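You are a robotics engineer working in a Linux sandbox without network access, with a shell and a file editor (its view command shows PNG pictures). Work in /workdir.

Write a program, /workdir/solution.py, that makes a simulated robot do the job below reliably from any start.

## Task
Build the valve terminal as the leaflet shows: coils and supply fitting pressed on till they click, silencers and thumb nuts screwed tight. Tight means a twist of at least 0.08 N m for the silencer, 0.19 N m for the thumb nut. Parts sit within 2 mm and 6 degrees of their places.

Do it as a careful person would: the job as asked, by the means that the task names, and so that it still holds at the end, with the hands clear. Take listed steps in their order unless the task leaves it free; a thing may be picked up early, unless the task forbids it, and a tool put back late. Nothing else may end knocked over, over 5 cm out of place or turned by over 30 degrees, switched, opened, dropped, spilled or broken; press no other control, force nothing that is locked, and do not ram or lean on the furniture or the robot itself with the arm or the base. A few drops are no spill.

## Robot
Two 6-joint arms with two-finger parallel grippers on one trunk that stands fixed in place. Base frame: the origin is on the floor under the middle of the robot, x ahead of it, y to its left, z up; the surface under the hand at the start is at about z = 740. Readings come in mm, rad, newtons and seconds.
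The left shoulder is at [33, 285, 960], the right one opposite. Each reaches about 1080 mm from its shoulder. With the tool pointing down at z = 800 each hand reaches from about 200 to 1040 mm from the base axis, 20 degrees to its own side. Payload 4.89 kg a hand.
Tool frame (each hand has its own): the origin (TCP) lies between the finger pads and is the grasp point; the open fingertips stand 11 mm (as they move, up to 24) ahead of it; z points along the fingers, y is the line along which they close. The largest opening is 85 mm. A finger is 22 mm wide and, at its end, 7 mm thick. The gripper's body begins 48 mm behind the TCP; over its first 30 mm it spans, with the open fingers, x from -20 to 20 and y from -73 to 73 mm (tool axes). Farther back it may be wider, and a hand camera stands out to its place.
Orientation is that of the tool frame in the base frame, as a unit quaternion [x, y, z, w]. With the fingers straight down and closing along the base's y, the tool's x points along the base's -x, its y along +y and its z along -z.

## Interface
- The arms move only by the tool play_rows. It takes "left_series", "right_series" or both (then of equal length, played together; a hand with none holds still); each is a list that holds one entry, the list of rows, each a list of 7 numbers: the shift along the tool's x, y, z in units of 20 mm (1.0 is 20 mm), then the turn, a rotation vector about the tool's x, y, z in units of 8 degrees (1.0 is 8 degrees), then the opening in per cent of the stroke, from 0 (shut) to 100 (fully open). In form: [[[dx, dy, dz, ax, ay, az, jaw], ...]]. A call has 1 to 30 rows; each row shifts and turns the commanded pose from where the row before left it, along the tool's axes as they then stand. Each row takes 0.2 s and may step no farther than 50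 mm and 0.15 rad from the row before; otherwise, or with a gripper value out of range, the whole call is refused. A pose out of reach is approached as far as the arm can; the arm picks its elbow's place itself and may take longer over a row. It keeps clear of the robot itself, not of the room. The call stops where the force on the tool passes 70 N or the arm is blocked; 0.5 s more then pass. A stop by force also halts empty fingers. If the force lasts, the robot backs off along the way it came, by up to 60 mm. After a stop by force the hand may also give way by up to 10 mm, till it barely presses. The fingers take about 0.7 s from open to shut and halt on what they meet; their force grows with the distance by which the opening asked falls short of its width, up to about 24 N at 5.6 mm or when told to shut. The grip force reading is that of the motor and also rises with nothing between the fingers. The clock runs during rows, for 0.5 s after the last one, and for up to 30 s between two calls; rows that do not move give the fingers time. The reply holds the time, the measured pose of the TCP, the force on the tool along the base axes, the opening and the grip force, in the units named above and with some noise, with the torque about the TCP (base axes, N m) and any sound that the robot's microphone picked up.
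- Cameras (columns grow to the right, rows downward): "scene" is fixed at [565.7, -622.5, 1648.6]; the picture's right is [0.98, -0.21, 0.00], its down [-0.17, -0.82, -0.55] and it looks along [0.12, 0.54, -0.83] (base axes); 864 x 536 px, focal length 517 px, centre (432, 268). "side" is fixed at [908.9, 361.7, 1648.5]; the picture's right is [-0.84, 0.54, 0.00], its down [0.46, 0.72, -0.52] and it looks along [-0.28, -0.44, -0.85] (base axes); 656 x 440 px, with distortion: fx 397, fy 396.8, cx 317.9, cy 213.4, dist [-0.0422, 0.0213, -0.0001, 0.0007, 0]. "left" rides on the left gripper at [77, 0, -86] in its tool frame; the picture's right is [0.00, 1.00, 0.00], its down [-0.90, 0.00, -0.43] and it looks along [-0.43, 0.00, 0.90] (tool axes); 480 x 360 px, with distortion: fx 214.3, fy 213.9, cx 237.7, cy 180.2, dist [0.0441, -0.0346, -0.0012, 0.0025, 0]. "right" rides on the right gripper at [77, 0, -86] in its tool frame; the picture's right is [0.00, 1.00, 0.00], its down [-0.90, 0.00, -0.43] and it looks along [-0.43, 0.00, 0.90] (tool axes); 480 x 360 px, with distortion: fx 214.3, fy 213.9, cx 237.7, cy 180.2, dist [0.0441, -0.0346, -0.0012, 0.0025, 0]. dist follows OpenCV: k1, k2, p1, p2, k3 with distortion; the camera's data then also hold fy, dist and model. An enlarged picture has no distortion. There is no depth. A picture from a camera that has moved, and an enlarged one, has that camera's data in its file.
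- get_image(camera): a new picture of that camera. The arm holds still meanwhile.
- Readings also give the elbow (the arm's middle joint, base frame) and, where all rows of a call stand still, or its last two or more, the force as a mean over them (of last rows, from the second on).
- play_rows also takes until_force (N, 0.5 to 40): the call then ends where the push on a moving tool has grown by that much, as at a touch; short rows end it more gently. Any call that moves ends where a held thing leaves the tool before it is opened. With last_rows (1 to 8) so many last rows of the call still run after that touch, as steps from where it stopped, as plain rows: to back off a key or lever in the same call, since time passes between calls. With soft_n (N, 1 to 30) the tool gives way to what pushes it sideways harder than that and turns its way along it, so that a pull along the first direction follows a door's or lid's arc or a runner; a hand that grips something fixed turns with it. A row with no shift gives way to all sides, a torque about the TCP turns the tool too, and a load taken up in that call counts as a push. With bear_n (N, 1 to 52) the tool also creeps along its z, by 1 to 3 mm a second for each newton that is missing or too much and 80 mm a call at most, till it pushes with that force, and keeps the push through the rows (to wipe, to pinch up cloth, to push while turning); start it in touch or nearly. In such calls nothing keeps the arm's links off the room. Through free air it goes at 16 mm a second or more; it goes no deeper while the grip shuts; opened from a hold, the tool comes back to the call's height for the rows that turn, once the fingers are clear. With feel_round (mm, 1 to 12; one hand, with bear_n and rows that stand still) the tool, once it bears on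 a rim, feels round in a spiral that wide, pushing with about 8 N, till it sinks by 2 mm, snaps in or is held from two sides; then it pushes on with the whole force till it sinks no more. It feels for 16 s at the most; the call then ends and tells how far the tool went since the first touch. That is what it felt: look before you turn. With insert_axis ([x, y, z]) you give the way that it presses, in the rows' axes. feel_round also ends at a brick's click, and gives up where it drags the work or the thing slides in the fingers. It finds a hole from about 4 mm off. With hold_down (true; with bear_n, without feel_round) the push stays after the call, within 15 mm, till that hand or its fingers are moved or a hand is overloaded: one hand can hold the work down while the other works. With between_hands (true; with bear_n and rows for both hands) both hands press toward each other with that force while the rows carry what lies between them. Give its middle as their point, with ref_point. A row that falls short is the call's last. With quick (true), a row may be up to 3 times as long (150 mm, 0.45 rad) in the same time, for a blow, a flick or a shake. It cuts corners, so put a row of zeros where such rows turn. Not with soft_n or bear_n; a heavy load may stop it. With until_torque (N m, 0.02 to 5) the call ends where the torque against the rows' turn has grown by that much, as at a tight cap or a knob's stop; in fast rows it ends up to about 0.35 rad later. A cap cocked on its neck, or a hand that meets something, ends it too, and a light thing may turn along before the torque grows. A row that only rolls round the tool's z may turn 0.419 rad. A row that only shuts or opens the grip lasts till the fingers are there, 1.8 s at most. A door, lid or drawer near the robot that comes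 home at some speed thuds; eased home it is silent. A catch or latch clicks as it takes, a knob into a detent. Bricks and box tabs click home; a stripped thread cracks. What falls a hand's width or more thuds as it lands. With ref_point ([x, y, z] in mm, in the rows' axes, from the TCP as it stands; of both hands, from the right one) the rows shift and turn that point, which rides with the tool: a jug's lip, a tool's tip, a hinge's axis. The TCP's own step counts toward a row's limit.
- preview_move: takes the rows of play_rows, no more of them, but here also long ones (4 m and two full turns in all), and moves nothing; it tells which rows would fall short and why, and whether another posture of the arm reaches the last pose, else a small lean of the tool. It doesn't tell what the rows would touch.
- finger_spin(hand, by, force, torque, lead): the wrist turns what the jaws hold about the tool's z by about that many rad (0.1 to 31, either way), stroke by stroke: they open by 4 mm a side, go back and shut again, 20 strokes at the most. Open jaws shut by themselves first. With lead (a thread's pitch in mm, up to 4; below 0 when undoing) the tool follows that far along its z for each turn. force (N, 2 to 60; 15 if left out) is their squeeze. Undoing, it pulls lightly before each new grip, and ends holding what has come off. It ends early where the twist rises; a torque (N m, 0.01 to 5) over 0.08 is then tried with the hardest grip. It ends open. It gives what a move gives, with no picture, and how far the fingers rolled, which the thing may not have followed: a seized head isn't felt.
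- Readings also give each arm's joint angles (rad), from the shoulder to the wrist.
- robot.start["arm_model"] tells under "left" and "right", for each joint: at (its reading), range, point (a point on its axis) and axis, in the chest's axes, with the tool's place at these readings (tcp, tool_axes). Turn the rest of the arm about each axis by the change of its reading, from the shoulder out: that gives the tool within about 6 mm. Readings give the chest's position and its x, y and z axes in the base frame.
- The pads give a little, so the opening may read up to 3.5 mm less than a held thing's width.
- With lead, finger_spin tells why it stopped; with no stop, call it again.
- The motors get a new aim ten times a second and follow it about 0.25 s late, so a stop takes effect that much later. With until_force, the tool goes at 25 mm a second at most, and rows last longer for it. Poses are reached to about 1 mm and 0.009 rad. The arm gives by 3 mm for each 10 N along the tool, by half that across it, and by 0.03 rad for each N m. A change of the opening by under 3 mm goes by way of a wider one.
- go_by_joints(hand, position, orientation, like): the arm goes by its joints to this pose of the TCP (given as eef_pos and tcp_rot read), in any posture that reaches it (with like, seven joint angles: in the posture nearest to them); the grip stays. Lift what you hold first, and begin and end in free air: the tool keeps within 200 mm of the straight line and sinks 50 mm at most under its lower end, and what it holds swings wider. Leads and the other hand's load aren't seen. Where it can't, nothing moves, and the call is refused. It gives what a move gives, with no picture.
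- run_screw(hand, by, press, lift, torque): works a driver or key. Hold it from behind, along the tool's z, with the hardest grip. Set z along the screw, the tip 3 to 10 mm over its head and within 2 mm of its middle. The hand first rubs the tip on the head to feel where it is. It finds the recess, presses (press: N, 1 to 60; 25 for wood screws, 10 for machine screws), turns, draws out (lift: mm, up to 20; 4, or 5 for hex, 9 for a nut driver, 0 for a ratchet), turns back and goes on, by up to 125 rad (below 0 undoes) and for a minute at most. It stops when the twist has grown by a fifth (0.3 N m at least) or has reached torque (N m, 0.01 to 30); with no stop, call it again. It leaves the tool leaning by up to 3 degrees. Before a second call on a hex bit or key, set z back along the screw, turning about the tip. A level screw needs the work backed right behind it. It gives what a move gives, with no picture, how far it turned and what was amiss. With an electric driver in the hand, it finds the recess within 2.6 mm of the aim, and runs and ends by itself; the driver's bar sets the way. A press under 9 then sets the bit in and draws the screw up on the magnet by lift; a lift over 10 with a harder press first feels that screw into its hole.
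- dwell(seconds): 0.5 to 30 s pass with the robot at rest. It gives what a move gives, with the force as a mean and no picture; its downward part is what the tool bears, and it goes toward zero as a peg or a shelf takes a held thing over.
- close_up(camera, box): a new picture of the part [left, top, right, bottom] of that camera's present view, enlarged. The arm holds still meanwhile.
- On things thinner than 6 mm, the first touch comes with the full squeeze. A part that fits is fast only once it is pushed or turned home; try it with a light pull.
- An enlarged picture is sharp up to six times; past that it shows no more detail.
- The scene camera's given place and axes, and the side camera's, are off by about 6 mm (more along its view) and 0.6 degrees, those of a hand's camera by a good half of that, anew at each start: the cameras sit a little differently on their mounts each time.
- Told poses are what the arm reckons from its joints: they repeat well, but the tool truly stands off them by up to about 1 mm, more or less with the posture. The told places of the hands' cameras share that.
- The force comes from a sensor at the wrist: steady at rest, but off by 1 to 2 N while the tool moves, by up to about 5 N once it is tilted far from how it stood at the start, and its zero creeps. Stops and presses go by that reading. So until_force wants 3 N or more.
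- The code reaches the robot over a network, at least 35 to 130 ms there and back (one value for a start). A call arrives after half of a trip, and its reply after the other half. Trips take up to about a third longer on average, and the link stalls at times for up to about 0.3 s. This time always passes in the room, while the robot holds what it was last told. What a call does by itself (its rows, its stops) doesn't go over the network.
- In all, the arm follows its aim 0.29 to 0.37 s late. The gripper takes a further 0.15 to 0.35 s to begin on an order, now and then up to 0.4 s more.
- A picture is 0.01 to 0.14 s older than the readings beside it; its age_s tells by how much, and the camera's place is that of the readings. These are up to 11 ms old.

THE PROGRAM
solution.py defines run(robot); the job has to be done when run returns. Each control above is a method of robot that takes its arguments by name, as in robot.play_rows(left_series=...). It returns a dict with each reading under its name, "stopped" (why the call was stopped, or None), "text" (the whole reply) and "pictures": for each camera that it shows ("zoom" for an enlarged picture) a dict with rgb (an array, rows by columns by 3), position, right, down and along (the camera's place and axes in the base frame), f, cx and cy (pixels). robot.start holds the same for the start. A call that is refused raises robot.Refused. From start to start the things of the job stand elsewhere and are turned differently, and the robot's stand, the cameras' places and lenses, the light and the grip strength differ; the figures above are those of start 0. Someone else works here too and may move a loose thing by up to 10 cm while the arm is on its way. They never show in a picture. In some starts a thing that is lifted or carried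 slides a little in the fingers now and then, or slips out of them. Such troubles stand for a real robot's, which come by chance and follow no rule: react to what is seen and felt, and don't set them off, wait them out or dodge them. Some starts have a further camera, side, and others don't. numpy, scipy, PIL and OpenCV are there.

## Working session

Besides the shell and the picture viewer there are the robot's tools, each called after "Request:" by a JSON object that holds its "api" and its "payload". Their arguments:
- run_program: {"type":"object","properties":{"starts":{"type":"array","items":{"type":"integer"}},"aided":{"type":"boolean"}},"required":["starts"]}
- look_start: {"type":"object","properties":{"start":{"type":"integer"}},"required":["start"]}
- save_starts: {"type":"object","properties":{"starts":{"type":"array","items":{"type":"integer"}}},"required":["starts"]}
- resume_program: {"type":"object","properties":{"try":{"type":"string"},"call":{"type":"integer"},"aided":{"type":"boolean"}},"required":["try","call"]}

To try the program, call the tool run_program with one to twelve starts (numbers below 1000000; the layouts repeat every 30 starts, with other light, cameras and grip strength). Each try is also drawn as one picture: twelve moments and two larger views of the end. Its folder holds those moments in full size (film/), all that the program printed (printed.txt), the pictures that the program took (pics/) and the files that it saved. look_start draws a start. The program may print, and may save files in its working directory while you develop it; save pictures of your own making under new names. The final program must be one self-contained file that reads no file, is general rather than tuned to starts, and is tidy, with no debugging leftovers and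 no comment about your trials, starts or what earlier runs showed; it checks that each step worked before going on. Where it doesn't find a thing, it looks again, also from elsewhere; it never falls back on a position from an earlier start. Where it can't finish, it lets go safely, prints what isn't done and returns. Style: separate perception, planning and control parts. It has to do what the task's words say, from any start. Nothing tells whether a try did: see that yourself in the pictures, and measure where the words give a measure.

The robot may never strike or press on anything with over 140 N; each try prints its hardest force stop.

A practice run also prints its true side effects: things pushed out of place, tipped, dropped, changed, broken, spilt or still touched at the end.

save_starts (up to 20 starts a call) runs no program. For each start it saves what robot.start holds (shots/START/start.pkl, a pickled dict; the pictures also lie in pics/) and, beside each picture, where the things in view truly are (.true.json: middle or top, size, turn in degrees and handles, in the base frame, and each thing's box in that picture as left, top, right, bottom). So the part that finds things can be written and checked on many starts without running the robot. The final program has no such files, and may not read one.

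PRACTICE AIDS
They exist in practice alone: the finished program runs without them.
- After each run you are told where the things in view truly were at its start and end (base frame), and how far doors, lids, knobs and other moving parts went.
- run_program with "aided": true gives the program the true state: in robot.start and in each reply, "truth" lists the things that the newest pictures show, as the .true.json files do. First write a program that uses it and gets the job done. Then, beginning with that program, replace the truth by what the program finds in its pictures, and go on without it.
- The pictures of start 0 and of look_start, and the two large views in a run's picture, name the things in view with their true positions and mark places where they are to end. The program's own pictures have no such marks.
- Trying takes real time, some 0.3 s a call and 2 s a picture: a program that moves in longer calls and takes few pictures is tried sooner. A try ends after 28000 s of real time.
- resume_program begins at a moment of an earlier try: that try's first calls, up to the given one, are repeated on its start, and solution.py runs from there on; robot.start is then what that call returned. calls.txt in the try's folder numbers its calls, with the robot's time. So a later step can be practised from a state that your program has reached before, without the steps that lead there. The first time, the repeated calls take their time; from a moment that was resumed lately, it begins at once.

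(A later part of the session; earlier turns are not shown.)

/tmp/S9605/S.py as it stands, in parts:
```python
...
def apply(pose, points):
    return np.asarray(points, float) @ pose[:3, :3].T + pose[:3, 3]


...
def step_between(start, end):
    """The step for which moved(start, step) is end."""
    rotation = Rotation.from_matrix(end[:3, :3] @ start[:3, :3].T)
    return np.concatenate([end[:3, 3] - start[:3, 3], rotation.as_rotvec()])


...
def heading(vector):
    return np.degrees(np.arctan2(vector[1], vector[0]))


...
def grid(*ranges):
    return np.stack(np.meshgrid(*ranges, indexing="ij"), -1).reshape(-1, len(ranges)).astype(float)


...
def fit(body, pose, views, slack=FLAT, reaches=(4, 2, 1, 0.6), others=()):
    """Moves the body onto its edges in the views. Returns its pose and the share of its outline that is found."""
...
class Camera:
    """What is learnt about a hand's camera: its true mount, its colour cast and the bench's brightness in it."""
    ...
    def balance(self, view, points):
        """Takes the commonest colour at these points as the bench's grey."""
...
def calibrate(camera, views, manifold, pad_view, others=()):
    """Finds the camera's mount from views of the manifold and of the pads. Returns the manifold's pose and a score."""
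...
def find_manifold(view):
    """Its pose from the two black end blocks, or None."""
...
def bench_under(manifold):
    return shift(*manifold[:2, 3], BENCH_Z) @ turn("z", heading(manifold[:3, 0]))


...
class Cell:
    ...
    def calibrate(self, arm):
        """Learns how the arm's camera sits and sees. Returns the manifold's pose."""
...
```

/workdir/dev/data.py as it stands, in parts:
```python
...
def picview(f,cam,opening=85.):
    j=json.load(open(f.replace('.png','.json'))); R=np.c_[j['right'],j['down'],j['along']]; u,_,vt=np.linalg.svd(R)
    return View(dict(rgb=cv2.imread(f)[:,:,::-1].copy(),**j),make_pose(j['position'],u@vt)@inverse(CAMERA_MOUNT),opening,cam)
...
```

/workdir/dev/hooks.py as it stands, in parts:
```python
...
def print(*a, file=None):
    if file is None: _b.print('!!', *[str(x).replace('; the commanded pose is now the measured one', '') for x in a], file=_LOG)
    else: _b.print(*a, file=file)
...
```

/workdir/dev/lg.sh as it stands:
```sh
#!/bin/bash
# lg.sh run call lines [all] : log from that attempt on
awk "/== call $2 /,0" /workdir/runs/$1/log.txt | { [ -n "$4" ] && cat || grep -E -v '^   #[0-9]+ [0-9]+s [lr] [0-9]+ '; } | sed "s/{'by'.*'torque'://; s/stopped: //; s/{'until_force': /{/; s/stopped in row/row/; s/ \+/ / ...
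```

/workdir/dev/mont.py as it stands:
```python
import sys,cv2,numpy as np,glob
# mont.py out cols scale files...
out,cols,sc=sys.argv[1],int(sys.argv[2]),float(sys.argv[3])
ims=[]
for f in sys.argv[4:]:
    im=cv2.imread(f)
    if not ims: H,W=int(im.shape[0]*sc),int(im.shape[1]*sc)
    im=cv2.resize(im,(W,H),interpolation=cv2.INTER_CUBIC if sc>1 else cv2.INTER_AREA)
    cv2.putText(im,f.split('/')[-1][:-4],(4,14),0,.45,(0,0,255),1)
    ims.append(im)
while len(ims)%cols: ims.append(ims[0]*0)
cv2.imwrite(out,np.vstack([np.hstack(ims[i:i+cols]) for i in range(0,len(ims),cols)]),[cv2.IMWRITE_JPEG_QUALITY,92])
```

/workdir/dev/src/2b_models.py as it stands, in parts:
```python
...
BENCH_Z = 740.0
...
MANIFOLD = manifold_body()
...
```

View /workdir/v/a.png

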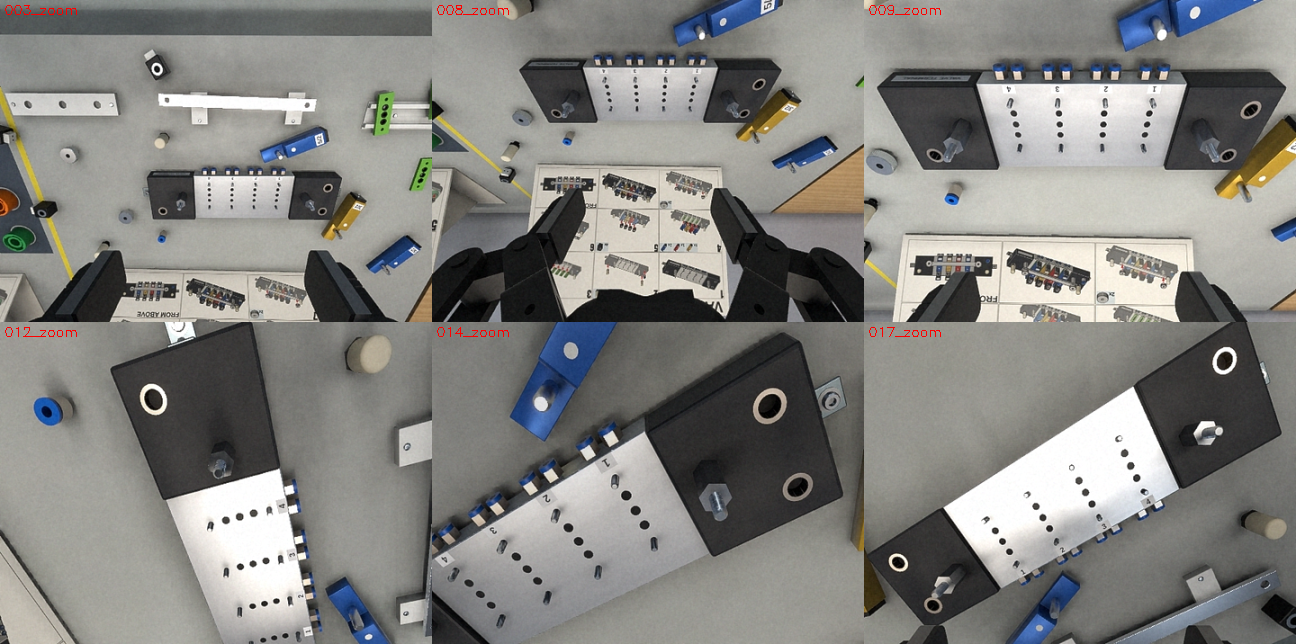

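```bash
cd /workdir/dev; export OMP_NUM_THREADS=1 OPENBLAS_NUM_THREADS=1; cat > tcal.py <<'E'
from data import *
import time
def calsets(r):
    fs=sorted(glob.glob(r+'/pics/*_zoom.png'))[:27]; cam=Camera()
    V=[picview(f,cam) for f in fs]; cam.balance(V[0],grid(np.arange(580,921,10),np.arange(-280,281,10),[BENCH_Z])); M=find_manifold(V[0])
    for i in (2,18):
        cam=Camera(); V=[picview(f,cam) for f in fs[i:i+6]]
        cam.balance(V[0],apply(bench_under(M), grid(range(-200, 140, 10), range(-280, 281, 10), [0])))
        M=(yield cam,V[1:5],M,V[5])
if __name__=='__main__':
  for pat in sys.argv[1:]:
    for r in sorted(glob.glob('/workdir/runs/'+pat)):
        if not os.path.exists(r+'/d000_views.pkl'): continue
        g=calsets(r); a=next(g); out=[r.split('/')[-1],a[2][:3,3].round(),round(heading(a[2][:3,0]),1)]
        for k in range(2):
            cam,vs,M,pv=a; sc=[fit(MANIFOLD, M, [view], (20, 20, 10, 0.01, 0.01, 0.05), (12, 8, 4, 2, 1)) for view in vs]
            t=time.time(); M2,s=calibrate(cam,vs,M,pv); out+=[np.array([x[1] for x in sc]),M2[:3,3].round(1),round(s,2),f'{time.time()-t:.0f}s']
            if os.environ.get('V'): print([step_between(M,x[0])[:3] for x in sc])
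            if k==0: a=g.send(M2)
        print(*out,flush=True)
E
V=1 python tcal.py 022_start79; timeout 500 python tcal.py '022_*' '020_*'
```

```text
[array([-1.39, -0.18, -1.11]), array([ 3.92, -3.73,  0.02]), array([-0.89,  2.1 , -0.14]), array([-2.43,  0.62,  0.86])]
[array([3.26, 4.07, 5.6 ]), array([2.39, 1.82, 4.6 ]), array([-0.12,  5.04,  4.85]), array([0.44, 1.46, 4.44])]
022_start79 [818.  43. 768.] 0.0 [0.87 0.9  0.92 0.47] [821.5  42.5 756.7] 0.7 2s [0.86 0.88 0.85 0.87] [822.4  45.7 763. ] 0.86 1s
022_start60 [ 726. -110.  756.] -0.3 [0.9  0.88 0.9  0.88] [ 722.2 -106.   763.2] 0.89 1s [0.91 0.9  0.91 0.87] [ 721.9 -105.6  763.5] 0.9 1s
022_start61 [720. -52. 765.] -0.1 [0.87 0.88 0.87 0.84] [721.5 -55.7 763.2] 0.86 1s [0.87 0.83 0.88 0.79] [721.7 -55.3 763.1] 0.84 1s
022_start62 [720.  97. 766.] 0.6 [0.9  0.91 0.86 0.88] [721.7  93.9 763.6] 0.89 1s [0.89 0.89 0.9  0.86] [721.9  94.4 763.6] 0.88 1s
022_start64 [722.  -4. 769.] -0.3 [0.88 0.87 0.89 0.87] [721.5  -4.7 763.4] 0.88 1s [0.9  0.9  0.89 0.86] [721.8  -4.4 762.9] 0.89 1s
022_start67 [ 622. -106.  760.] 0.1 [0.89 0.89 0.89 0.87] [ 621.1 -104.7  762.8] 0.88 1s [0.89 0.89 0.91 0.86] [ 621.3 -104.2  762.6] 0.89 1s
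022_start71 [669.  97. 757.] -0.2 [0.87 0.88 0.89 0.86] [672.   95.9 763.7] 0.87 1s [0.87 0.86 0.85 0.84] [672.3  95.  762.9] 0.86 2s
022_start74 [828.  -9. 758.] -0.5 [0.87 0.86 0.86 0.87] [822.   -4.3 763.9] 0.86 1s [0.89 0.89 0.9  0.87] [821.3  -4.7 763.3] 0.89 1s
022_start79 [818.  43. 768.] 0.0 [0.87 0.9  0.92 0.47] [821.5  42.5 756.7] 0.7 2s [0.86 0.88 0.85 0.87] [822.4  45.7 763. ] 0.86 1s
022_start80 [722.  -2. 763.] -0.2 [0.88 0.9  0.9  0.89] [723.   -4.8 763.8] 0.89 1s [0.89 0.89 0.89 0.86] [722.5  -4.8 764.2] 0.89 1s
022_start83 [821.  93. 767.] -0.2 [0.9  0.89 0.92 0.9 ] [822.4  93.4 763.5] 0.9 1s [0.89 0.86 0.84 0.85] [822.3  93.7 763.6] 0.87 1s
022_start85 [621.  -7. 757.] 0.2 [0.88 0.9  0.9  0.86] [621.6  -4.2 763.2] 0.88 1s [0.88 0.9  0.9  0.87] [623.3  -4.6 763.5] 0.88 1s
022_start89 [820.  -3. 761.] -0.2 [0.89 0.9  0.85 0.88] [820.8  -5.2 763.3] 0.88 1s [0.88 0.88 0.88 0.85] [821.2  -4.8 763.1] 0.87 1s
020_start13 [770.  -7. 768.] -0.3 [0.89 0.88 0.89 0.85] [771.9  -5.3 763.6] 0.88 1s [0.89 0.9  0.9  0.87] [771.7  -4.9 763.2] 0.89 1s
020_start15 [ 770. -102.  764.] -0.2 [0.88 0.89 0.9  0.86] [ 771.7 -104.6  763.1] 0.88 1s [0.89 0.89 0.9  0.84] [ 771.7 -104.7  763. ] 0.88 1s
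020_start16 [779.  44. 765.] 0.0 [0.88 0.89 0.86 0.87] [773.5  44.6 763.7] 0.87 1s [0.89 0.89 0.89 0.87] [772.6  45.2 763.8] 0.88 1s
020_start17 [768.  91. 767.] 0.2 [0.88 0.9  0.92 0.86] [772.1  93.8 762.9] 0.89 1s [0.89 0.9  0.89 0.88] [773.   94.6 764.6] 0.89 1s
020_start21 [667.  -7. 765.] 0.1 [0.9  0.9  0.9  0.45] [672.4  -5.6 763.5] 0.9 1s [0.89 0.88 0.89 0.84] [671.3  -5.2 763.1] 0.88 1s
020_start22 [719. -52. 763.] 0.3 [0.86 0.86 0.84 0.81] [722.1 -56.1 763.1] 0.85 1s [0.88 0.89 0.89 0.87] [721.5 -55.3 762.6] 0.88 1s
020_start24 [719. -53. 766.] 0.0 [0.88 0.91 0.9  0.86] [721.8 -55.9 763.3] 0.89 1s [0.89 0.9  0.91 0.88] [721.7 -56.  763.5] 0.89 1s
020_start25 [624.  -4. 761.] 0.1 [0.88 0.9  0.9  0.87] [621.4  -5.  763.4] 0.88 1s [0.88 0.88 0.9  0.85] [621.3  -4.2 762.6] 0.87 1s
020_start28 [818.  98. 762.] 0.0 [0.88 0.9  0.92 0.9 ] [821.2  95.1 762.2] 0.9 1s [0.89 0.89 0.88 0.88] [821.4  94.6 763.3] 0.89 1s
020_start3 [ 771. -109.  764.] -0.5 [0.88 0.84 0.84 0.79] [ 772.9 -104.8  762.8] 0.85 1s [0.9  0.9  0.92 0.88] [ 773.1 -104.9  763.6] 0.9 1s
020_start5 [728.  -6. 762.] 0.5 [0.89 0.9  0.9  0.87] [722.9  -5.3 763.4] 0.9 1s [0.87 0.86 0.88 0.84] [722.5  -5.9 764.4] 0.86 1s
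```

```bash
cd /workdir; W=110 dev/lg.sh 022_start60 104 62 all | grep -E -v '^ #[0-9]+ [0-9]+s r [123] \[' | tail -n +4;  W=200 dev/lg.sh 022_start85 425 40 all | tail -n +11
```

```text
pick silencer right final w 16 30.0 lean 0 cost 1 
 #107 294s r 4 [ 535.4 -184.3 825.1] F [-0.2 0.1 -0.5] Tz 0.0 w 30.4 
 #108 296s r 5 {8} [ 535.1 -185.2 812.6] F [ 0.1 0. -0.5] Tz 0.01 w 30.0 
 #109 299s r 10 {5} [ 535.4 -185.5 787.4] F [ 0.1 -0.4 -0.6] Tz 0.03 w 30.0 
 #111 302s r 4 {25} [ 535.2 -185.3 817.4] F [ 0. -0.3 -0.6] Tz -0.02 w 15.6 
 #112 305s r 10 [ 748.8 -243.6 865.9] F [ 0. 0. -1.] Tz -0.01 w 15.6 
 #113 308s r 11 {8} [ 749.5 -242.5 827.2] F [ 0.6 -0.1 -0.7] Tz 0.0 w 15.6 
hold d12 [ 0.7 -0. 0. -0. -0. 0.2] True 0.37
base d13 [-0.2 0.3 -0.1 0.1 0.1 0.2] 0.83
 #120 315s r 11 {4} [ 750.6 -242.5 818. ] F [ 0.2 0.2 -0.2] Tz -0.02 w 15.6 row 4: FORCE
 #121 316s r 9 {5} [ 749.6 -242.3 815.2] F [-2.7 0.6 0.6] Tz -0.01 w 15.6 row 4: FORCE
 #122 318s r 7 {7} [ 749.6 -242.3 815.2] F [-2.5 1.3 -0.2] Tz -0.01 w 15.6 row 4: FORCE
 #125 322s r 11 {4} [ 749.2 -242.3 815.4] F [ 0.5 -0.1 0.4] Tz -0.01 w 15.6 row 5: FORCE
 #126 323s r 8 {5} [ 749.2 -242.3 815.4] F [ 0.8 -0.2 0.2] Tz -0.01 w 15.6 row 4: FORCE
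 #128 326s r 11 {4} [ 751.6 -241.8 819.4] F [ 0.3 -0.6 0. ] Tz -0.01 w 15.6 row 4: FORCE
 #129 327s r 10 {5} [ 751.6 -241.8 819.4] F [ 0.3 -0.3 -0.2] Tz -0.02 w 15.6 row 3: FORCE
 #134 333s r 11 {4} [ 750.9 -243.6 819.4] F [-0.2 0.1 1.2] Tz -0.02 w 15.6 row 3: FORCE
 #135 334s r 10 {5} [ 751. -243.6 819.4] F [ 0.1 -0.1 0.5] Tz -0.01 w 15.6 row 3: FORCE
 #140 340s r 10 {4} [ 750. -241.1 818.7] F [ 0.6 -0.6 -0.7] Tz -0.01 w 15.6 row 4: FORCE
 #141 342s r 10 {5} [ 749.4 -242.1 815.5] F [-1.1 -2.6 0.1] Tz 0.0 w 15.6 row 4: FORCE
 #142 343s r 8 {7} [ 749.4 -242.1 815.5] F [-1.1 -3.1 0.8] Tz 0.0 w 15.6 row 4: FORCE
in silencer False [-1.1 0.1 5.6] calls 27
 #143 345s r 4 [ 750.2 -241.7 839.1] F [ 0.9 -0.1 -0.4] Tz -0.01 w 15.6 
 #144 346s r 5 {8} [ 750.5 -242.7 827.1] F [ 0.7 0. -0.2] Tz 0.0 w 15.6 
hold d14 [ 0.4 0.1 0. 0. 0. -0.2] True 0.34
base d15 [ 0.1 0.3 -0. 0.1 0.1 0.1] 0.82
 #148 350s r 11 {4} [ 751. -241.6 820.2] F [ 0.4 -1.3 -0.2] Tz 0.01 w 15.6 row 3: FORCE
 #151 353s r 10 {4} [ 750. -242.1 819.2] F [ 0.4 -1. -0.3] Tz -0.03 w 15.6 row 4: FORCE
 #155 358s r 11 {4} [ 752.4 -242.1 820.2] F [0.4 0.4 0.1] Tz -0.01 w 15.6 row 3: FORCE
 #157 361s r 11 {4} [ 750.9 -243.4 820.4] F [0.3 0.3 0. ] Tz -0.01 w 15.6 row 3: FORCE
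 #160 364s r 11 {4} [ 751.3 -240.5 820.2] F [ 0.6 -0.2 0.2] Tz -0.01 w 15.6 row 3: FORCE
 #162 367s r 11 {4} [ 749.1 -243.1 816.4] F [1. 1.1 0.1] Tz 0.0 w 15.6 row 5: FORCE
 #163 368s r 8 {5} [ 749.2 -243.2 816.4] F [-0.2 1.3 0.5] Tz 0.0 w 15.6 row 3: FORCE

 #434 986s r 4 {25} [ 542.1 -162.3 799.3] F [-0.1 1.2 -1.6] Tz 0.02 w 24.9 
 #435 990s r 13 [618.8 95.5 858.4] F [ 0.5 0.6 -0.6] Tz 0.01 w 24.9 
 #436 991s r 2 {8} [620.7 94.9 856.5] F [ 0.1 0.6 -1.1] Tz 0.02 w 24.9 
hold d86 [ 1.1 -0.3 2.9 0.9 -1.7 0.1] True 0.82
base d87 [ 1.1 -0.1 0.1 0.1 -0. 0.3] 0.75
 #439 993s r 3 [621.5 95.3 852.6] F [ 0.4 0.6 -0.6] Tz 0.02 w 24.9 
 #440 994s r 2 [622.5 95.6 852.3] F [ 0.8 0.7 -0.1] Tz 0.03 w 24.9 
 #441 996s r 14 {4} [621.9 95.3 849.4] F [-0.4 0.8 0.1] Tz 0.03 w 24.9 row 6: FORCE
 #442 998s r 12 {5} [621. 95.3 845.2] F [-0.6 0.2 -0.6] Tz 0.03 w 24.9 row 5: FORCE
in thumb nut True [-1.2 -0.3 8. ] calls 4
 #443 1002s r 19 {'bear_n': 6} [619.5 94.3 844.5] F [-6.3 -3.4 4.9] Tz 0.03 w 24.9 
 #444 1066s r finger_spin 0.245, 'lead': 1.0} [619.1 94.4 843. ] F [ 0.9 0.7 -0.4] Tz 0.03 w 37.5 fingers rolled: 15.882 / strokes: 6
 #445 1068s r 1 [619.1 94.4 843.1] F [ 1. 0.7 -0.5] Tz 0.03 w 33.3 
 #446 1069s r 2 [620.6 94.8 843. ] F [ 0.8 0.9 -0.3] Tz 0.01 w 33.3 
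 #447 1139s r finger_spin 0.245, 'lead': 1.0} [619.7 95.2 840.5] F [0.5 0.9 0.2] Tz 0.01 w 37.5 fingers rolled: 15.708 / strokes: 6
 #448 1140s r 1 [619.7 95.2 840.5] F [ 0.6 0.7 -0.2] Tz 0.01 w 32.7 
 #449 1142s r 2 [619.8 95.2 840.5] F [ 0.3 0.8 -0.4] Tz 0.01 w 32.7 
 #450 1176s r finger_spin 0.245, 'lead': 1.0} [620.2 95.4 843. ] F [1.2 1.3 0. ] Tz 0.02 w 0.0 stops so far: 1, the hardest at 70 N / the force on the tool passed its limit at 70 N (the readings are f
 #451 1177s r 1 [620. 95.5 843. ] F [ 0.8 1.6 -0.3] Tz 0.01 w 0.0 stops so far: 1, the hardest at 70 N
!! Trouble: the thumb nut didn't get tight
 #452 1180s r 5 {25} [619.9 95.6 882.7] F [ 0.6 1.6 -1.2] Tz 0.01 w 0.0 stops so far: 1, the hardest at 70 N
 #453 1185s r 17 [628.5 86. 926.5] F [ 0.7 0.9 -0.8] Tz -0.01 w 85.2 stops so far: 1, the hardest at 70 N
 #455 1190s r 18 [626.9 104.2 926. ] F [ 0.9 1.1 -0.7] Tz 0.0 w 85.2 stops so far: 1, the hardest at 70 N
review d88 [620. 95.] 2 1s
stray thumb nut[620. 95. 816.]t171s0.76 0s
== call 456 built 16 sim 1190s real 939s cpu 77s
 #457 1204s r 15 [622.7 91.2 890.5] F [ 0. 0.9 -0.2] Tz 0.04 w 45.3 stops so far: 1, the hardest at 70 N
look d89 thumb nut[621. 94. 812.]t9s0.70 moved [ 1.7 -2.6 -17.8 -114.8 -136.7 6.5] True
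 #459 1207s r 9 [619.3 97.3 889.6] F [ 1. 1. -1.1] Tz -0.02 w 45.3 stops so far: 1, the hardest at 70 N
look d90 thumb nut[620. 95. 816.]t171s0.71 moved [ -1.1 3.1 17.8 -168.1 -61.3 6.7] True
```

```bash
cd /workdir; W=170 dev/lg.sh 022_start85 456 14 | sed 's/stops so far.*70 N//'; grep -h "bear_n': 6" runs/022*/log.txt | sed 's/.* r \([0-9]*\) {.*F /\1/; s/.* l \([0-9]*\) {.*F /\1/; s/Tz.*w//; s/ \+/ /g' | tr '\n' '|'; echo; dev/lg.sh 022_start71 408 14; python dev/mont.py v/a.png 3 0.6 runs/022_start85/d0{86,89,90}*.jpg
```

```text
== call 456 built 16 sim 1190s real 939s cpu 77s
look d89 thumb nut[621. 94. 812.]t9s0.70 moved [ 1.7 -2.6 -17.8 -114.8 -136.7 6.5] True
look d90 thumb nut[620. 95. 816.]t171s0.71 moved [ -1.1 3.1 17.8 -168.1 -61.3 6.7] True
look d91 thumb nut[620. 93. 812.]t9s0.63 moved [ -0.3 -3.9 -17.8 -178.3 -23.6 6.9] True
look d92 thumb nut[620. 94. 812.]t9s0.87 moved [ 0.6 0.7 0. 0. -0. 11.4] True
pick thumb nut right final w 24.5 38.5 lean 9 cost 4 
 #473 1246s r finger_spin 0.245, 'lead': 1.0} [619.5 93.6 835.6] F [ 0.2 1.3 -0.5] Tz 0.02 w 38.1  / fingers rolled: 0.646 / strokes: 
 #476 1329s r finger_spin 0.245, 'lead': 1.0} [620.1 95.1 834.7] F [ 0.7 0.9 -0.9] Tz 0.01 w 37.5  / fingers rolled: 7.837 / strokes: 
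base d93 [ 0.5 -0. 0.2 -0. -0.1 0.2] 0.7
confirm d94 thumb nut [-0.2 0.3 0. 0. 0. -2.4] 0.83
== call 480 built 17 sim 1333s real 1037s cpu 92s
look d95 thumb nut[ 827. -306. 747.]t0s0.79 moved [ -4.4 -1.5 -0.9 -10.9 18.1 37.3] True
look d96 thumb nut[ 827. -306. 747.]t0s0.80 moved [ 0.4 -0.2 -0. -0. 0. 32.4] True
pick thumb nut right final w 24.5 38.5 lean 0 cost 0 

19[-3.5 -3.5 6.4] 15.6 |19[-5.8 -2.1 4.9] 16.0 |19[-3.8 3.7 4.3] 24.9 |19[-1. -0.2 6.8] 24.9 |19[1. 1.5 6.1] 16.1 |19[-1.9 -3.3 5.8] 15.6 |19[-2.8 -4. 6.9] 24.9 |19[ 0.7 -4.5 5.3] 24.9 |19[-6.7 -1.6 7.1] 15.9 |19[-5.7 2.3 4.4] 15.9 |19[-2.1 0. 5.9] 24.4 |19[-0.6 3.5 6.3] 24.4 |19[-3.9 -3. 6.1] 16.0 |19[-8.3 -4.1 6.6] 15.7 |19[-1.4 -1. 5. ] 24.4 |19[-3.8 -2.9 5.2] 24.9 |19[-6. -2.2 8. ] 15.6 |19[-4.6 -6. 6.3] 15.9 |19[-6.3 -5.3 4.5] 24.8 |19[-1. -1.4 4.3] 24.4 |19[-1.3 0.7 6.4] 15.6 |19[-3.2 -2.5 6.7] 15.6 |19[ 0.6 -2. 5.8] 24.8 |19[ 0.1 -1.9 6.9] 24.8 |19[-4.8 2.3 6.5] 15.9 |19[-1.1 -0.5 5.9] 15.5 |19[-0.8 1.2 6.6] 24.8 |19[-4.9 -5.9 6. ] 24.8 |19[-3.9 -0.1 5.7] 15.6 |19[-0.9 1.1 5. ] 16.1 |19[-1.1 -0.1 4.9] 24.4 |19[-1.4 2.5 5.6] 24.7 |19[-4.9 -0.2 4.9] 15.8 |19[-1.6 0.4 5.6] 15.5 |19[2.2 0.4 5.6] 24.8 |19[1.6 1.8 5. ] 24.8 |19[-0.2 -0.2 6.1] 15.6 |19[-2.7 -2.2 3.8] 15.6 |19[-6.3 -3.4 4.9] 24.9 |19[-1.8 0.4 5.8] 24.9 stops so far: 1, the hardest at 70 N|19[-9.3 3.6 6.5] 15.5 |19[ 0.1 -3.7 6.3] 15.5 |19[-3.5 4.4 5. ] 24.8 |19[-2. -1.1 6. ] 24.8 |
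== call 408 built 15 sim 906s real 792s cpu 86s
look d80 clamp bar[533. 95. 751.]t1s0.87 moved [ 1. 0.1 -2.6 1. 0. -0.4] True
pick clamp bar right final w 16 30.0 lean 1 cost 2 
hold d81 [ 0. -0.1 -6. -0. -0.2 -0.1] True 0.63
base d82 [-0.8 -0.2 -0.1 -0. 0.1 0.4] 0.68
!! Trouble: the clamp bar has slid too far in the fingers
review d83 [670. 96.] 2 2s GONE clamp bar
== call 427 built 15 sim 948s real 821s cpu 91s
review d84 [670. 95.] 2 2s
stray clamp bar[670. 96. 802.]t0s0.92 0s
look d85 clamp bar[670. 96. 804.]t0s0.72 moved [-0.1 0.4 2.6 -0. 0. -0. ] True
pick clamp bar right final w 16 26.0 lean 0 cost 5 
base d86 [-0.4 0. -0.1 0. 0. 0.3] 0.62
confirm d87 clamp bar [ 0.5 0.5 -0. -0. 0. -0.1] 0.78
```

View /workdir/v/a.png

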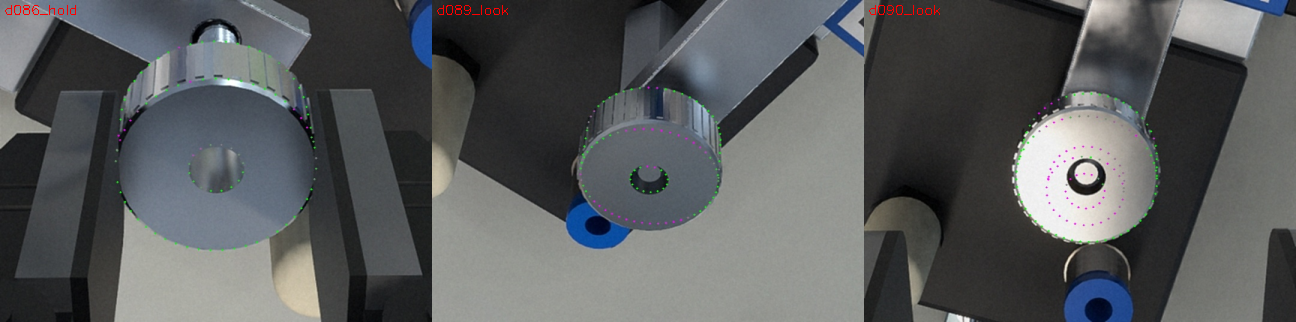

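```bash
cd /workdir; W=110 dev/lg.sh 022_start71 408 24 all | tail -18; python dev/mont.py v/a.png 2 0.9 runs/022_start71/d08[01]*.jpg; cat runs/0{19,20,22}*/log.txt | grep -v '^   #' | grep -B1 -A3 'pick clamp bar .* final' | grep -E '^(look|hold|in)' | sed 's/look.*bar\[.* \([0-9]*\)\.\]\(t[0-9]*s....\).*/\n\1 \2/; s/hold d[0-9]* //; s/in clamp bar//; s/ \+/ /g; s/calls/c/' | tr '\n' '~' | sed 's/~~/\n/g; s/~/ /g'
```

```text
 #414 919s r 1 [532.9 94.8 773.3] F [-0.3 -0.3 -0.3] Tz 0.01 w 16.0 
 #415 921s r 4 {25} [532.9 94.5 803. ] F [ 0.3 -0.1 -1.4] Tz 0.01 w 16.0 
 #416 924s r 9 [669.6 97.5 864.1] F [-0.1 0.2 -1.1] Tz 0.01 w 16.0 
 #417 925s r 5 {8} [669.8 95.9 851.5] F [ 0.1 -0.1 -0.7] Tz 0.02 w 16.0 
hold d81 [ 0. -0.1 -6. -0. -0.2 -0.1] True 0.63
base d82 [-0.8 -0.2 -0.1 -0. 0.1 0.4] 0.68
!! Trouble: the clamp bar has slid too far in the fingers
 #420 929s r 5 {25} [669.9 96.2 891.8] F [ 0.3 -0.1 -1.1] Tz 0.0 w 16.0 
 #421 934s r 30 {4} [670.2 95.8 838.4] F [ 0.3 0. -1.2] Tz 0.0 w 16.0 row 24: FORCE
 #422 936s r 1 [670.1 95.9 838.4] F [-0.2 0. -0.6] Tz 0.01 w 20.4 
 #423 937s r 5 [670.5 96. 888.4] F [ 0. -0.2 -0.4] Tz 0.0 w 20.0 
 #424 944s r 24 [676.8 87.7 926.4] F [ 0.1 -0.2 -0.8] Tz -0.01 w 85.2 
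 #426 948s r 18 [677.4 104.4 926.1] F [ 0.3 -0.1 -0.5] Tz -0.01 w 85.2 
review d83 [670. 96.] 2 2s GONE clamp bar
== call 427 built 15 sim 948s real 821s cpu 91s
 #428 955s r 18 [677.7 86.2 926.5] F [0.2 0. 0. ] Tz -0.01 w 85.2 
 #430 959s r 18 [678.1 103.1 926. ] F [ 0.1 -0.3 -0.2] Tz -0.01 w 85.2 

 750 t2s0.88 [-0. 0.1 0.4 0. -2.5 -0.1] True 0.76  True [0.5 0.5 2.3] c 2
751 t2s0.89 [ 0. 0.1 -0. 0. -1.9 -0.2] True 0.76  True [1.1 0.1 1.9] c 3
743 t0s0.88 [-0. 0.3 -0. 0. -0. -0.2] True 0.6  True [-0.2 0.1 0.5] c 2
748 t4s0.85 [-0. -0.2 -0. -0. 1.2 0.1] True 0.77  True [-0.2 0.3 -0.3] c 3
751 t1s0.88 [-0. -0.4 -0. 0.1 2.3 0.2] True 0.66  True [ 0.7 -0.5 -0.5] c 2
750 t4s0.81 [ 0. -0.2 -0. -0. 0.3 0.1] True 0.73  True [-0.2 0. 0.1] c 2
751 t1s0.90 [-0. 0.2 -0. 0. 2. -0.1] True 0.71  True [ 0.5 0.1 -0.4] c 3
742 t0s0.92 [ 0. -0. -0. 0.1 0.2 0.1] True 0.71  True [ 0.4 0.3 -0. ] c 2
742 t0s0.90 [-0. 0.1 -0. 0. 0.7 -0.3] True 0.78  True [-0.1 0.5 0.1] c 2
742 t1s0.90 [-0. 0. -0. 0. 1. -0.] True 0.74  True [ 0.6 -0. -1.4] c 3
751 t1s0.91 [ 0. -0.3 -0. 0.1 1.7 0.1] True 0.83  True [ 0.1 0.9 -0.9] c 19
752 t1s0.93 [-0. 0.1 -0. 0.1 1. -0.1] True 0.84  True [ 0. 0.2 -1.1] c 3
741 t0s0.86 [ 0. 0.2 -0. -0. 0.3 -0.3] True 0.73  True [ 0.6 -0.3 0.7] c 6
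752 t1s0.94 [-0. 0. -0. 0. 1. 0.] True 0.82  True [-0.3 0.2 -0.9] c 2
743 t0s0.87 [ 0. 0.5 -0. 0. 0.7 -0.3] True 0.69  True [ 0.3 0.8 -1.4] c 2
752 t1s0.92 [-0. 0.3 -0. -0.1 1.6 -0.2] True 0.72  True [-0.1 -0.2 0.2] c 3
752 t1s0.90 [-0. 0. -0. 0.1 0.6 -0.2] True 0.79  True [-0.1 0.9 -0.8] c 2
752 t1s0.89 [-0. 0.3 -0. -0.1 1.6 0.1] True 0.85  True [-0.1 0.1 0.7] c 4
752 t0s0.87
752 t1s0.87 [-0. -0.3 -0. 0.2 1.8 -0. ] True 0.72  True [-0.2 0.4 0.3] c 3
752 t2s0.81 [-0. 0.1 0.6 0. -1.1 -0.1] True 0.65  True [-0.3 0.9 2.6] c 5
751 t2s0.89 [-0. 0.3 -0. 0. 2.5 -0.6] True 0.82  True [ 0.3 0.3 -0. ] c 4
742 t0s0.91 [-0. -0. -0. -0. 0.4 -0.1] True 0.75  True [ 0.1 0.5 -0.2] c 3
743 t1s0.92 [ 0. 0.2 -0. 0.1 -0.8 -0.3] True 0.74  True [0.3 0.3 1.2] c 2
751 t1s0.87 [ 0. -0.1 -6. -0. -0.2 -0.1] True 0.63
804 t0s0.72
742 t0s0.94 [-0. 0.3 -0.1 0.3 -3.7 -0.4] True 0.55  True [ 0.2 -0.6 -0.6] c 3
752 t1s0.93 [-0. 0.5 -0. -0. 1.9 -0.3] True 0.73  True [-0.6 -0.3 -0.2] c 4
743 t0s0.79 [ 0. -0. -0. -0.3 -0.1 0.1] True 0.77  True [ 0.7 -0.2 0.4] c 2
749 t3s0.95 [ 0. 0.1 -0. -0. 0.1 -0.1] True 0.73  True [-0. 0.3 -0.5] c 3
743 t0s0.96 [ 0. 0.1 -0. 0. -0.4 -0. ] True 0.71  True [-0.2 0.3 0.7] c 2 
```

View /workdir/v/a.png

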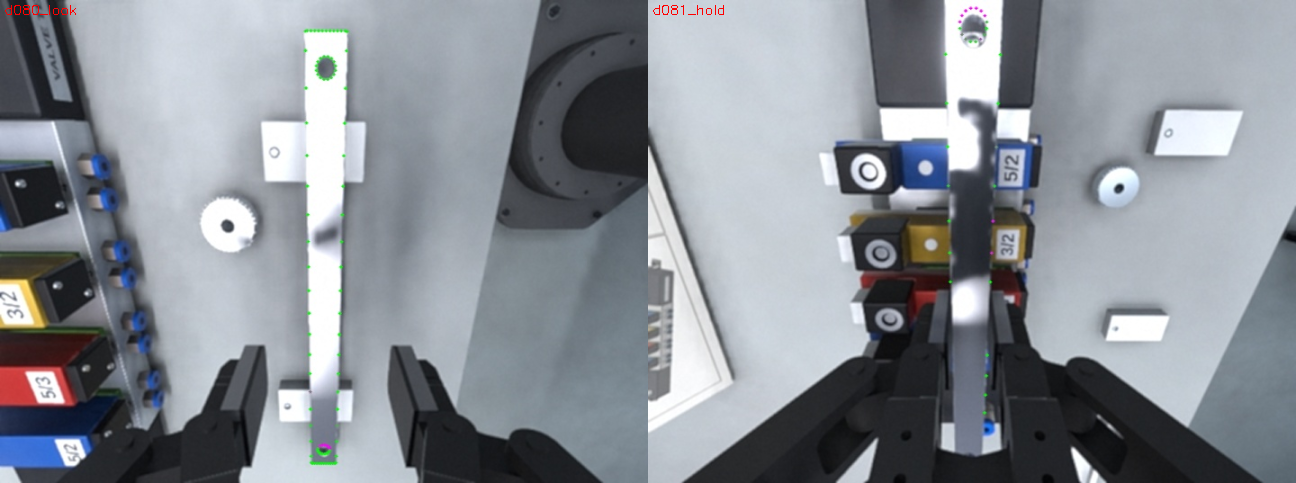

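```bash
cd /workdir/dev; wc -l src/*.py; cat src/3b_calib.py; cat tcal.py; cat ed.py
```

```text
   112 src/1_geometry.py
   154 src/2a_body.py
   169 src/2b_models.py
   191 src/3a_fit.py
    66 src/3b_calib.py
   436 src/3c_find.py
    62 src/4a_reach.py
   298 src/4b_plan.py
   134 src/5_control.py
   637 src/6_job.py
  2259 total
@dataclass
class Camera:
    """What is learnt about a hand's camera: its true mount, its colour cast and the bench's brightness in it."""
    mount: np.ndarray = field(default_factory=CAMERA_MOUNT.copy)
    tint: np.ndarray = field(default_factory=lambda: np.ones(3))
    level: float = 140.0

    def balance(self, view, points):
        """Takes the commonest colour at these points as the bench's grey."""
        u, v = np.int32(view.project(points[view.shows(points)])).T
        colours = np.float32(cv2.blur(view.rgb, (3, 3))[v, u]) + 0.01
        light = colours.mean(1)
        self.level = float(np.percentile(light, 60))
        usual = np.abs(light - self.level) < 0.15 * self.level
        self.tint = np.median(colours[usual] / light[usual, None], axis=0)


def calibrate(camera, views, manifold, pad_view, others=()):
    """Finds the camera's mount from views of the manifold and of the pads. Returns the manifold's pose and a score."""
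    poses = [fit(MANIFOLD, manifold, [view], (20, 20, 10, 0.01, 0.01, 0.05), (12, 8, 4, 2, 1), others)[0]
             for view in views]
    pad_body, scales = pads(pad_view.opening), np.tile([1, 1, 1, 0.002, 0.002, 0.002], 2)
    for pad_reach in (None, 3, 1.2, 0.8):
        found = [(view, match_edges(view, visible_outline(view, MANIFOLD, pose, others), pose, 0.8), None)
                 for view, pose in zip(views, poses)]
        if pad_reach:
            outline = pad_body.outline(camera.mount[:3, 3])
            tips = outline.points[:, 2] > tip_reach(pad_view.opening) - 8
            matches = match_edges(pad_view, Outline(*(a[tips] for a in outline)), pad_view.tool, pad_reach)
            found.append((pad_view, matches._replace(strength=2 * matches.strength), pad_view.tool))
        mount = camera.mount

        def errors(x):
            camera.mount, pose = moved(mount, (x * scales)[:6]), moved(manifold, (x * scales)[6:])
            edges = [m.strength * misfit(view, m, pose if fixed is None else fixed) for view, m, fixed in found]
            return np.concatenate([*edges, 0.05 * x, [0.5 * (pose[2, 3] - MANIFOLD_HEIGHT - BENCH_Z)]])

        x = least_squares(errors, np.zeros(12), loss="soft_l1", f_scale=0.6, max_nfev=25).x
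        camera.mount, manifold = moved(mount, (x * scales)[:6]), moved(manifold, (x * scales)[6:])
        poses = [manifold] * len(views)
    score = fit(MANIFOLD, manifold, views, reaches=(1,), others=others)[1]
    return shift(*manifold[:3, 3]) @ turn("z", heading(manifold[:3, 0])), score


def blobs(view, paint, z, areas):
    """The middles, at height z, of the patches of that paint whose area in mm2 lies in the given range."""
    mask = np.uint8(likeness(cv2.blur(view.colours, (3, 3)))[paint] > 0.5)
    _, _, stats, middles = cv2.connectedComponentsWithStats(mask)
    points = view.at_height(middles, z)
    across, down = view.at_height(middles + (1, 0), z) - points, view.at_height(middles + (0, 1), z) - points
    area = stats[:, cv2.CC_STAT_AREA] * norm(np.cross(across, down))
    wanted = (area > areas[0]) & (area < areas[1]) & (np.arange(len(area)) > 0)
    return points[wanted][view.shows(points[wanted])]


def find_manifold(view):
    """Its pose from the two black end blocks, or None."""
    height, best = BENCH_Z + MANIFOLD_HEIGHT, (None, 0.4)
    for a, b in itertools.permutations(blobs(view, BLACK, height, (2500, 16000)), 2):
        if abs(norm(a - b) - 239) < 35:
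            guess = shift(*(a + b) / 2) @ turn("z", heading(a - b) - 90) @ shift(-6)
            found = fit(MANIFOLD, guess, [view], (30, 30, 8, 0.01, 0.01, 1), (20, 12, 8, 4, 3, 2))
            best = max(best, found, key=lambda result: result[1])
    return best[0]


from data import *
import time
def calsets(r):
    fs=sorted(glob.glob(r+'/pics/*_zoom.png'))[:27]; cam=Camera()
    V=[picview(f,cam) for f in fs]; cam.balance(V[0],grid(np.arange(580,921,10),np.arange(-280,281,10),[BENCH_Z])); M=find_manifold(V[0])
    for i in (2,18):
        cam=Camera(); V=[picview(f,cam) for f in fs[i:i+6]]
        cam.balance(V[0],apply(bench_under(M), grid(range(-200, 140, 10), range(-280, 281, 10), [0])))
        M=(yield cam,V[1:5],M,V[5])
if __name__=='__main__':
  for pat in sys.argv[1:]:
    for r in sorted(glob.glob('/workdir/runs/'+pat)):
        if not os.path.exists(r+'/d000_views.pkl'): continue
        g=calsets(r); a=next(g); out=[r.split('/')[-1],a[2][:3,3].round(),round(heading(a[2][:3,0]),1)]
        for k in range(2):
            cam,vs,M,pv=a; sc=[fit(MANIFOLD, M, [view], (20, 20, 10, 0.01, 0.01, 0.05), (12, 8, 4, 2, 1)) for view in vs]
            t=time.time(); M2,s=calibrate(cam,vs,M,pv); out+=[np.array([x[1] for x in sc]),M2[:3,3].round(1),round(s,2),f'{time.time()-t:.0f}s']
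            if os.environ.get('V'): print([step_between(M,x[0])[:3] for x in sc])
            if k==0: a=g.send(M2)
        print(*out,flush=True)
def edit(f, *pairs):
    f = f if '/' in f else '/workdir/dev/src/' + f
    s=open(f).read()
    for a,b in pairs:
        if isinstance(a,tuple):
            i=s.index(a[0]); j=s.index(a[1],i) if a[1] else len(s); s=s[:i]+b+s[j:]
        else:
            assert s.count(a)==1,(f,a,s.count(a)); s=s.replace(a,b)
    open(f,'w').write(s)
```

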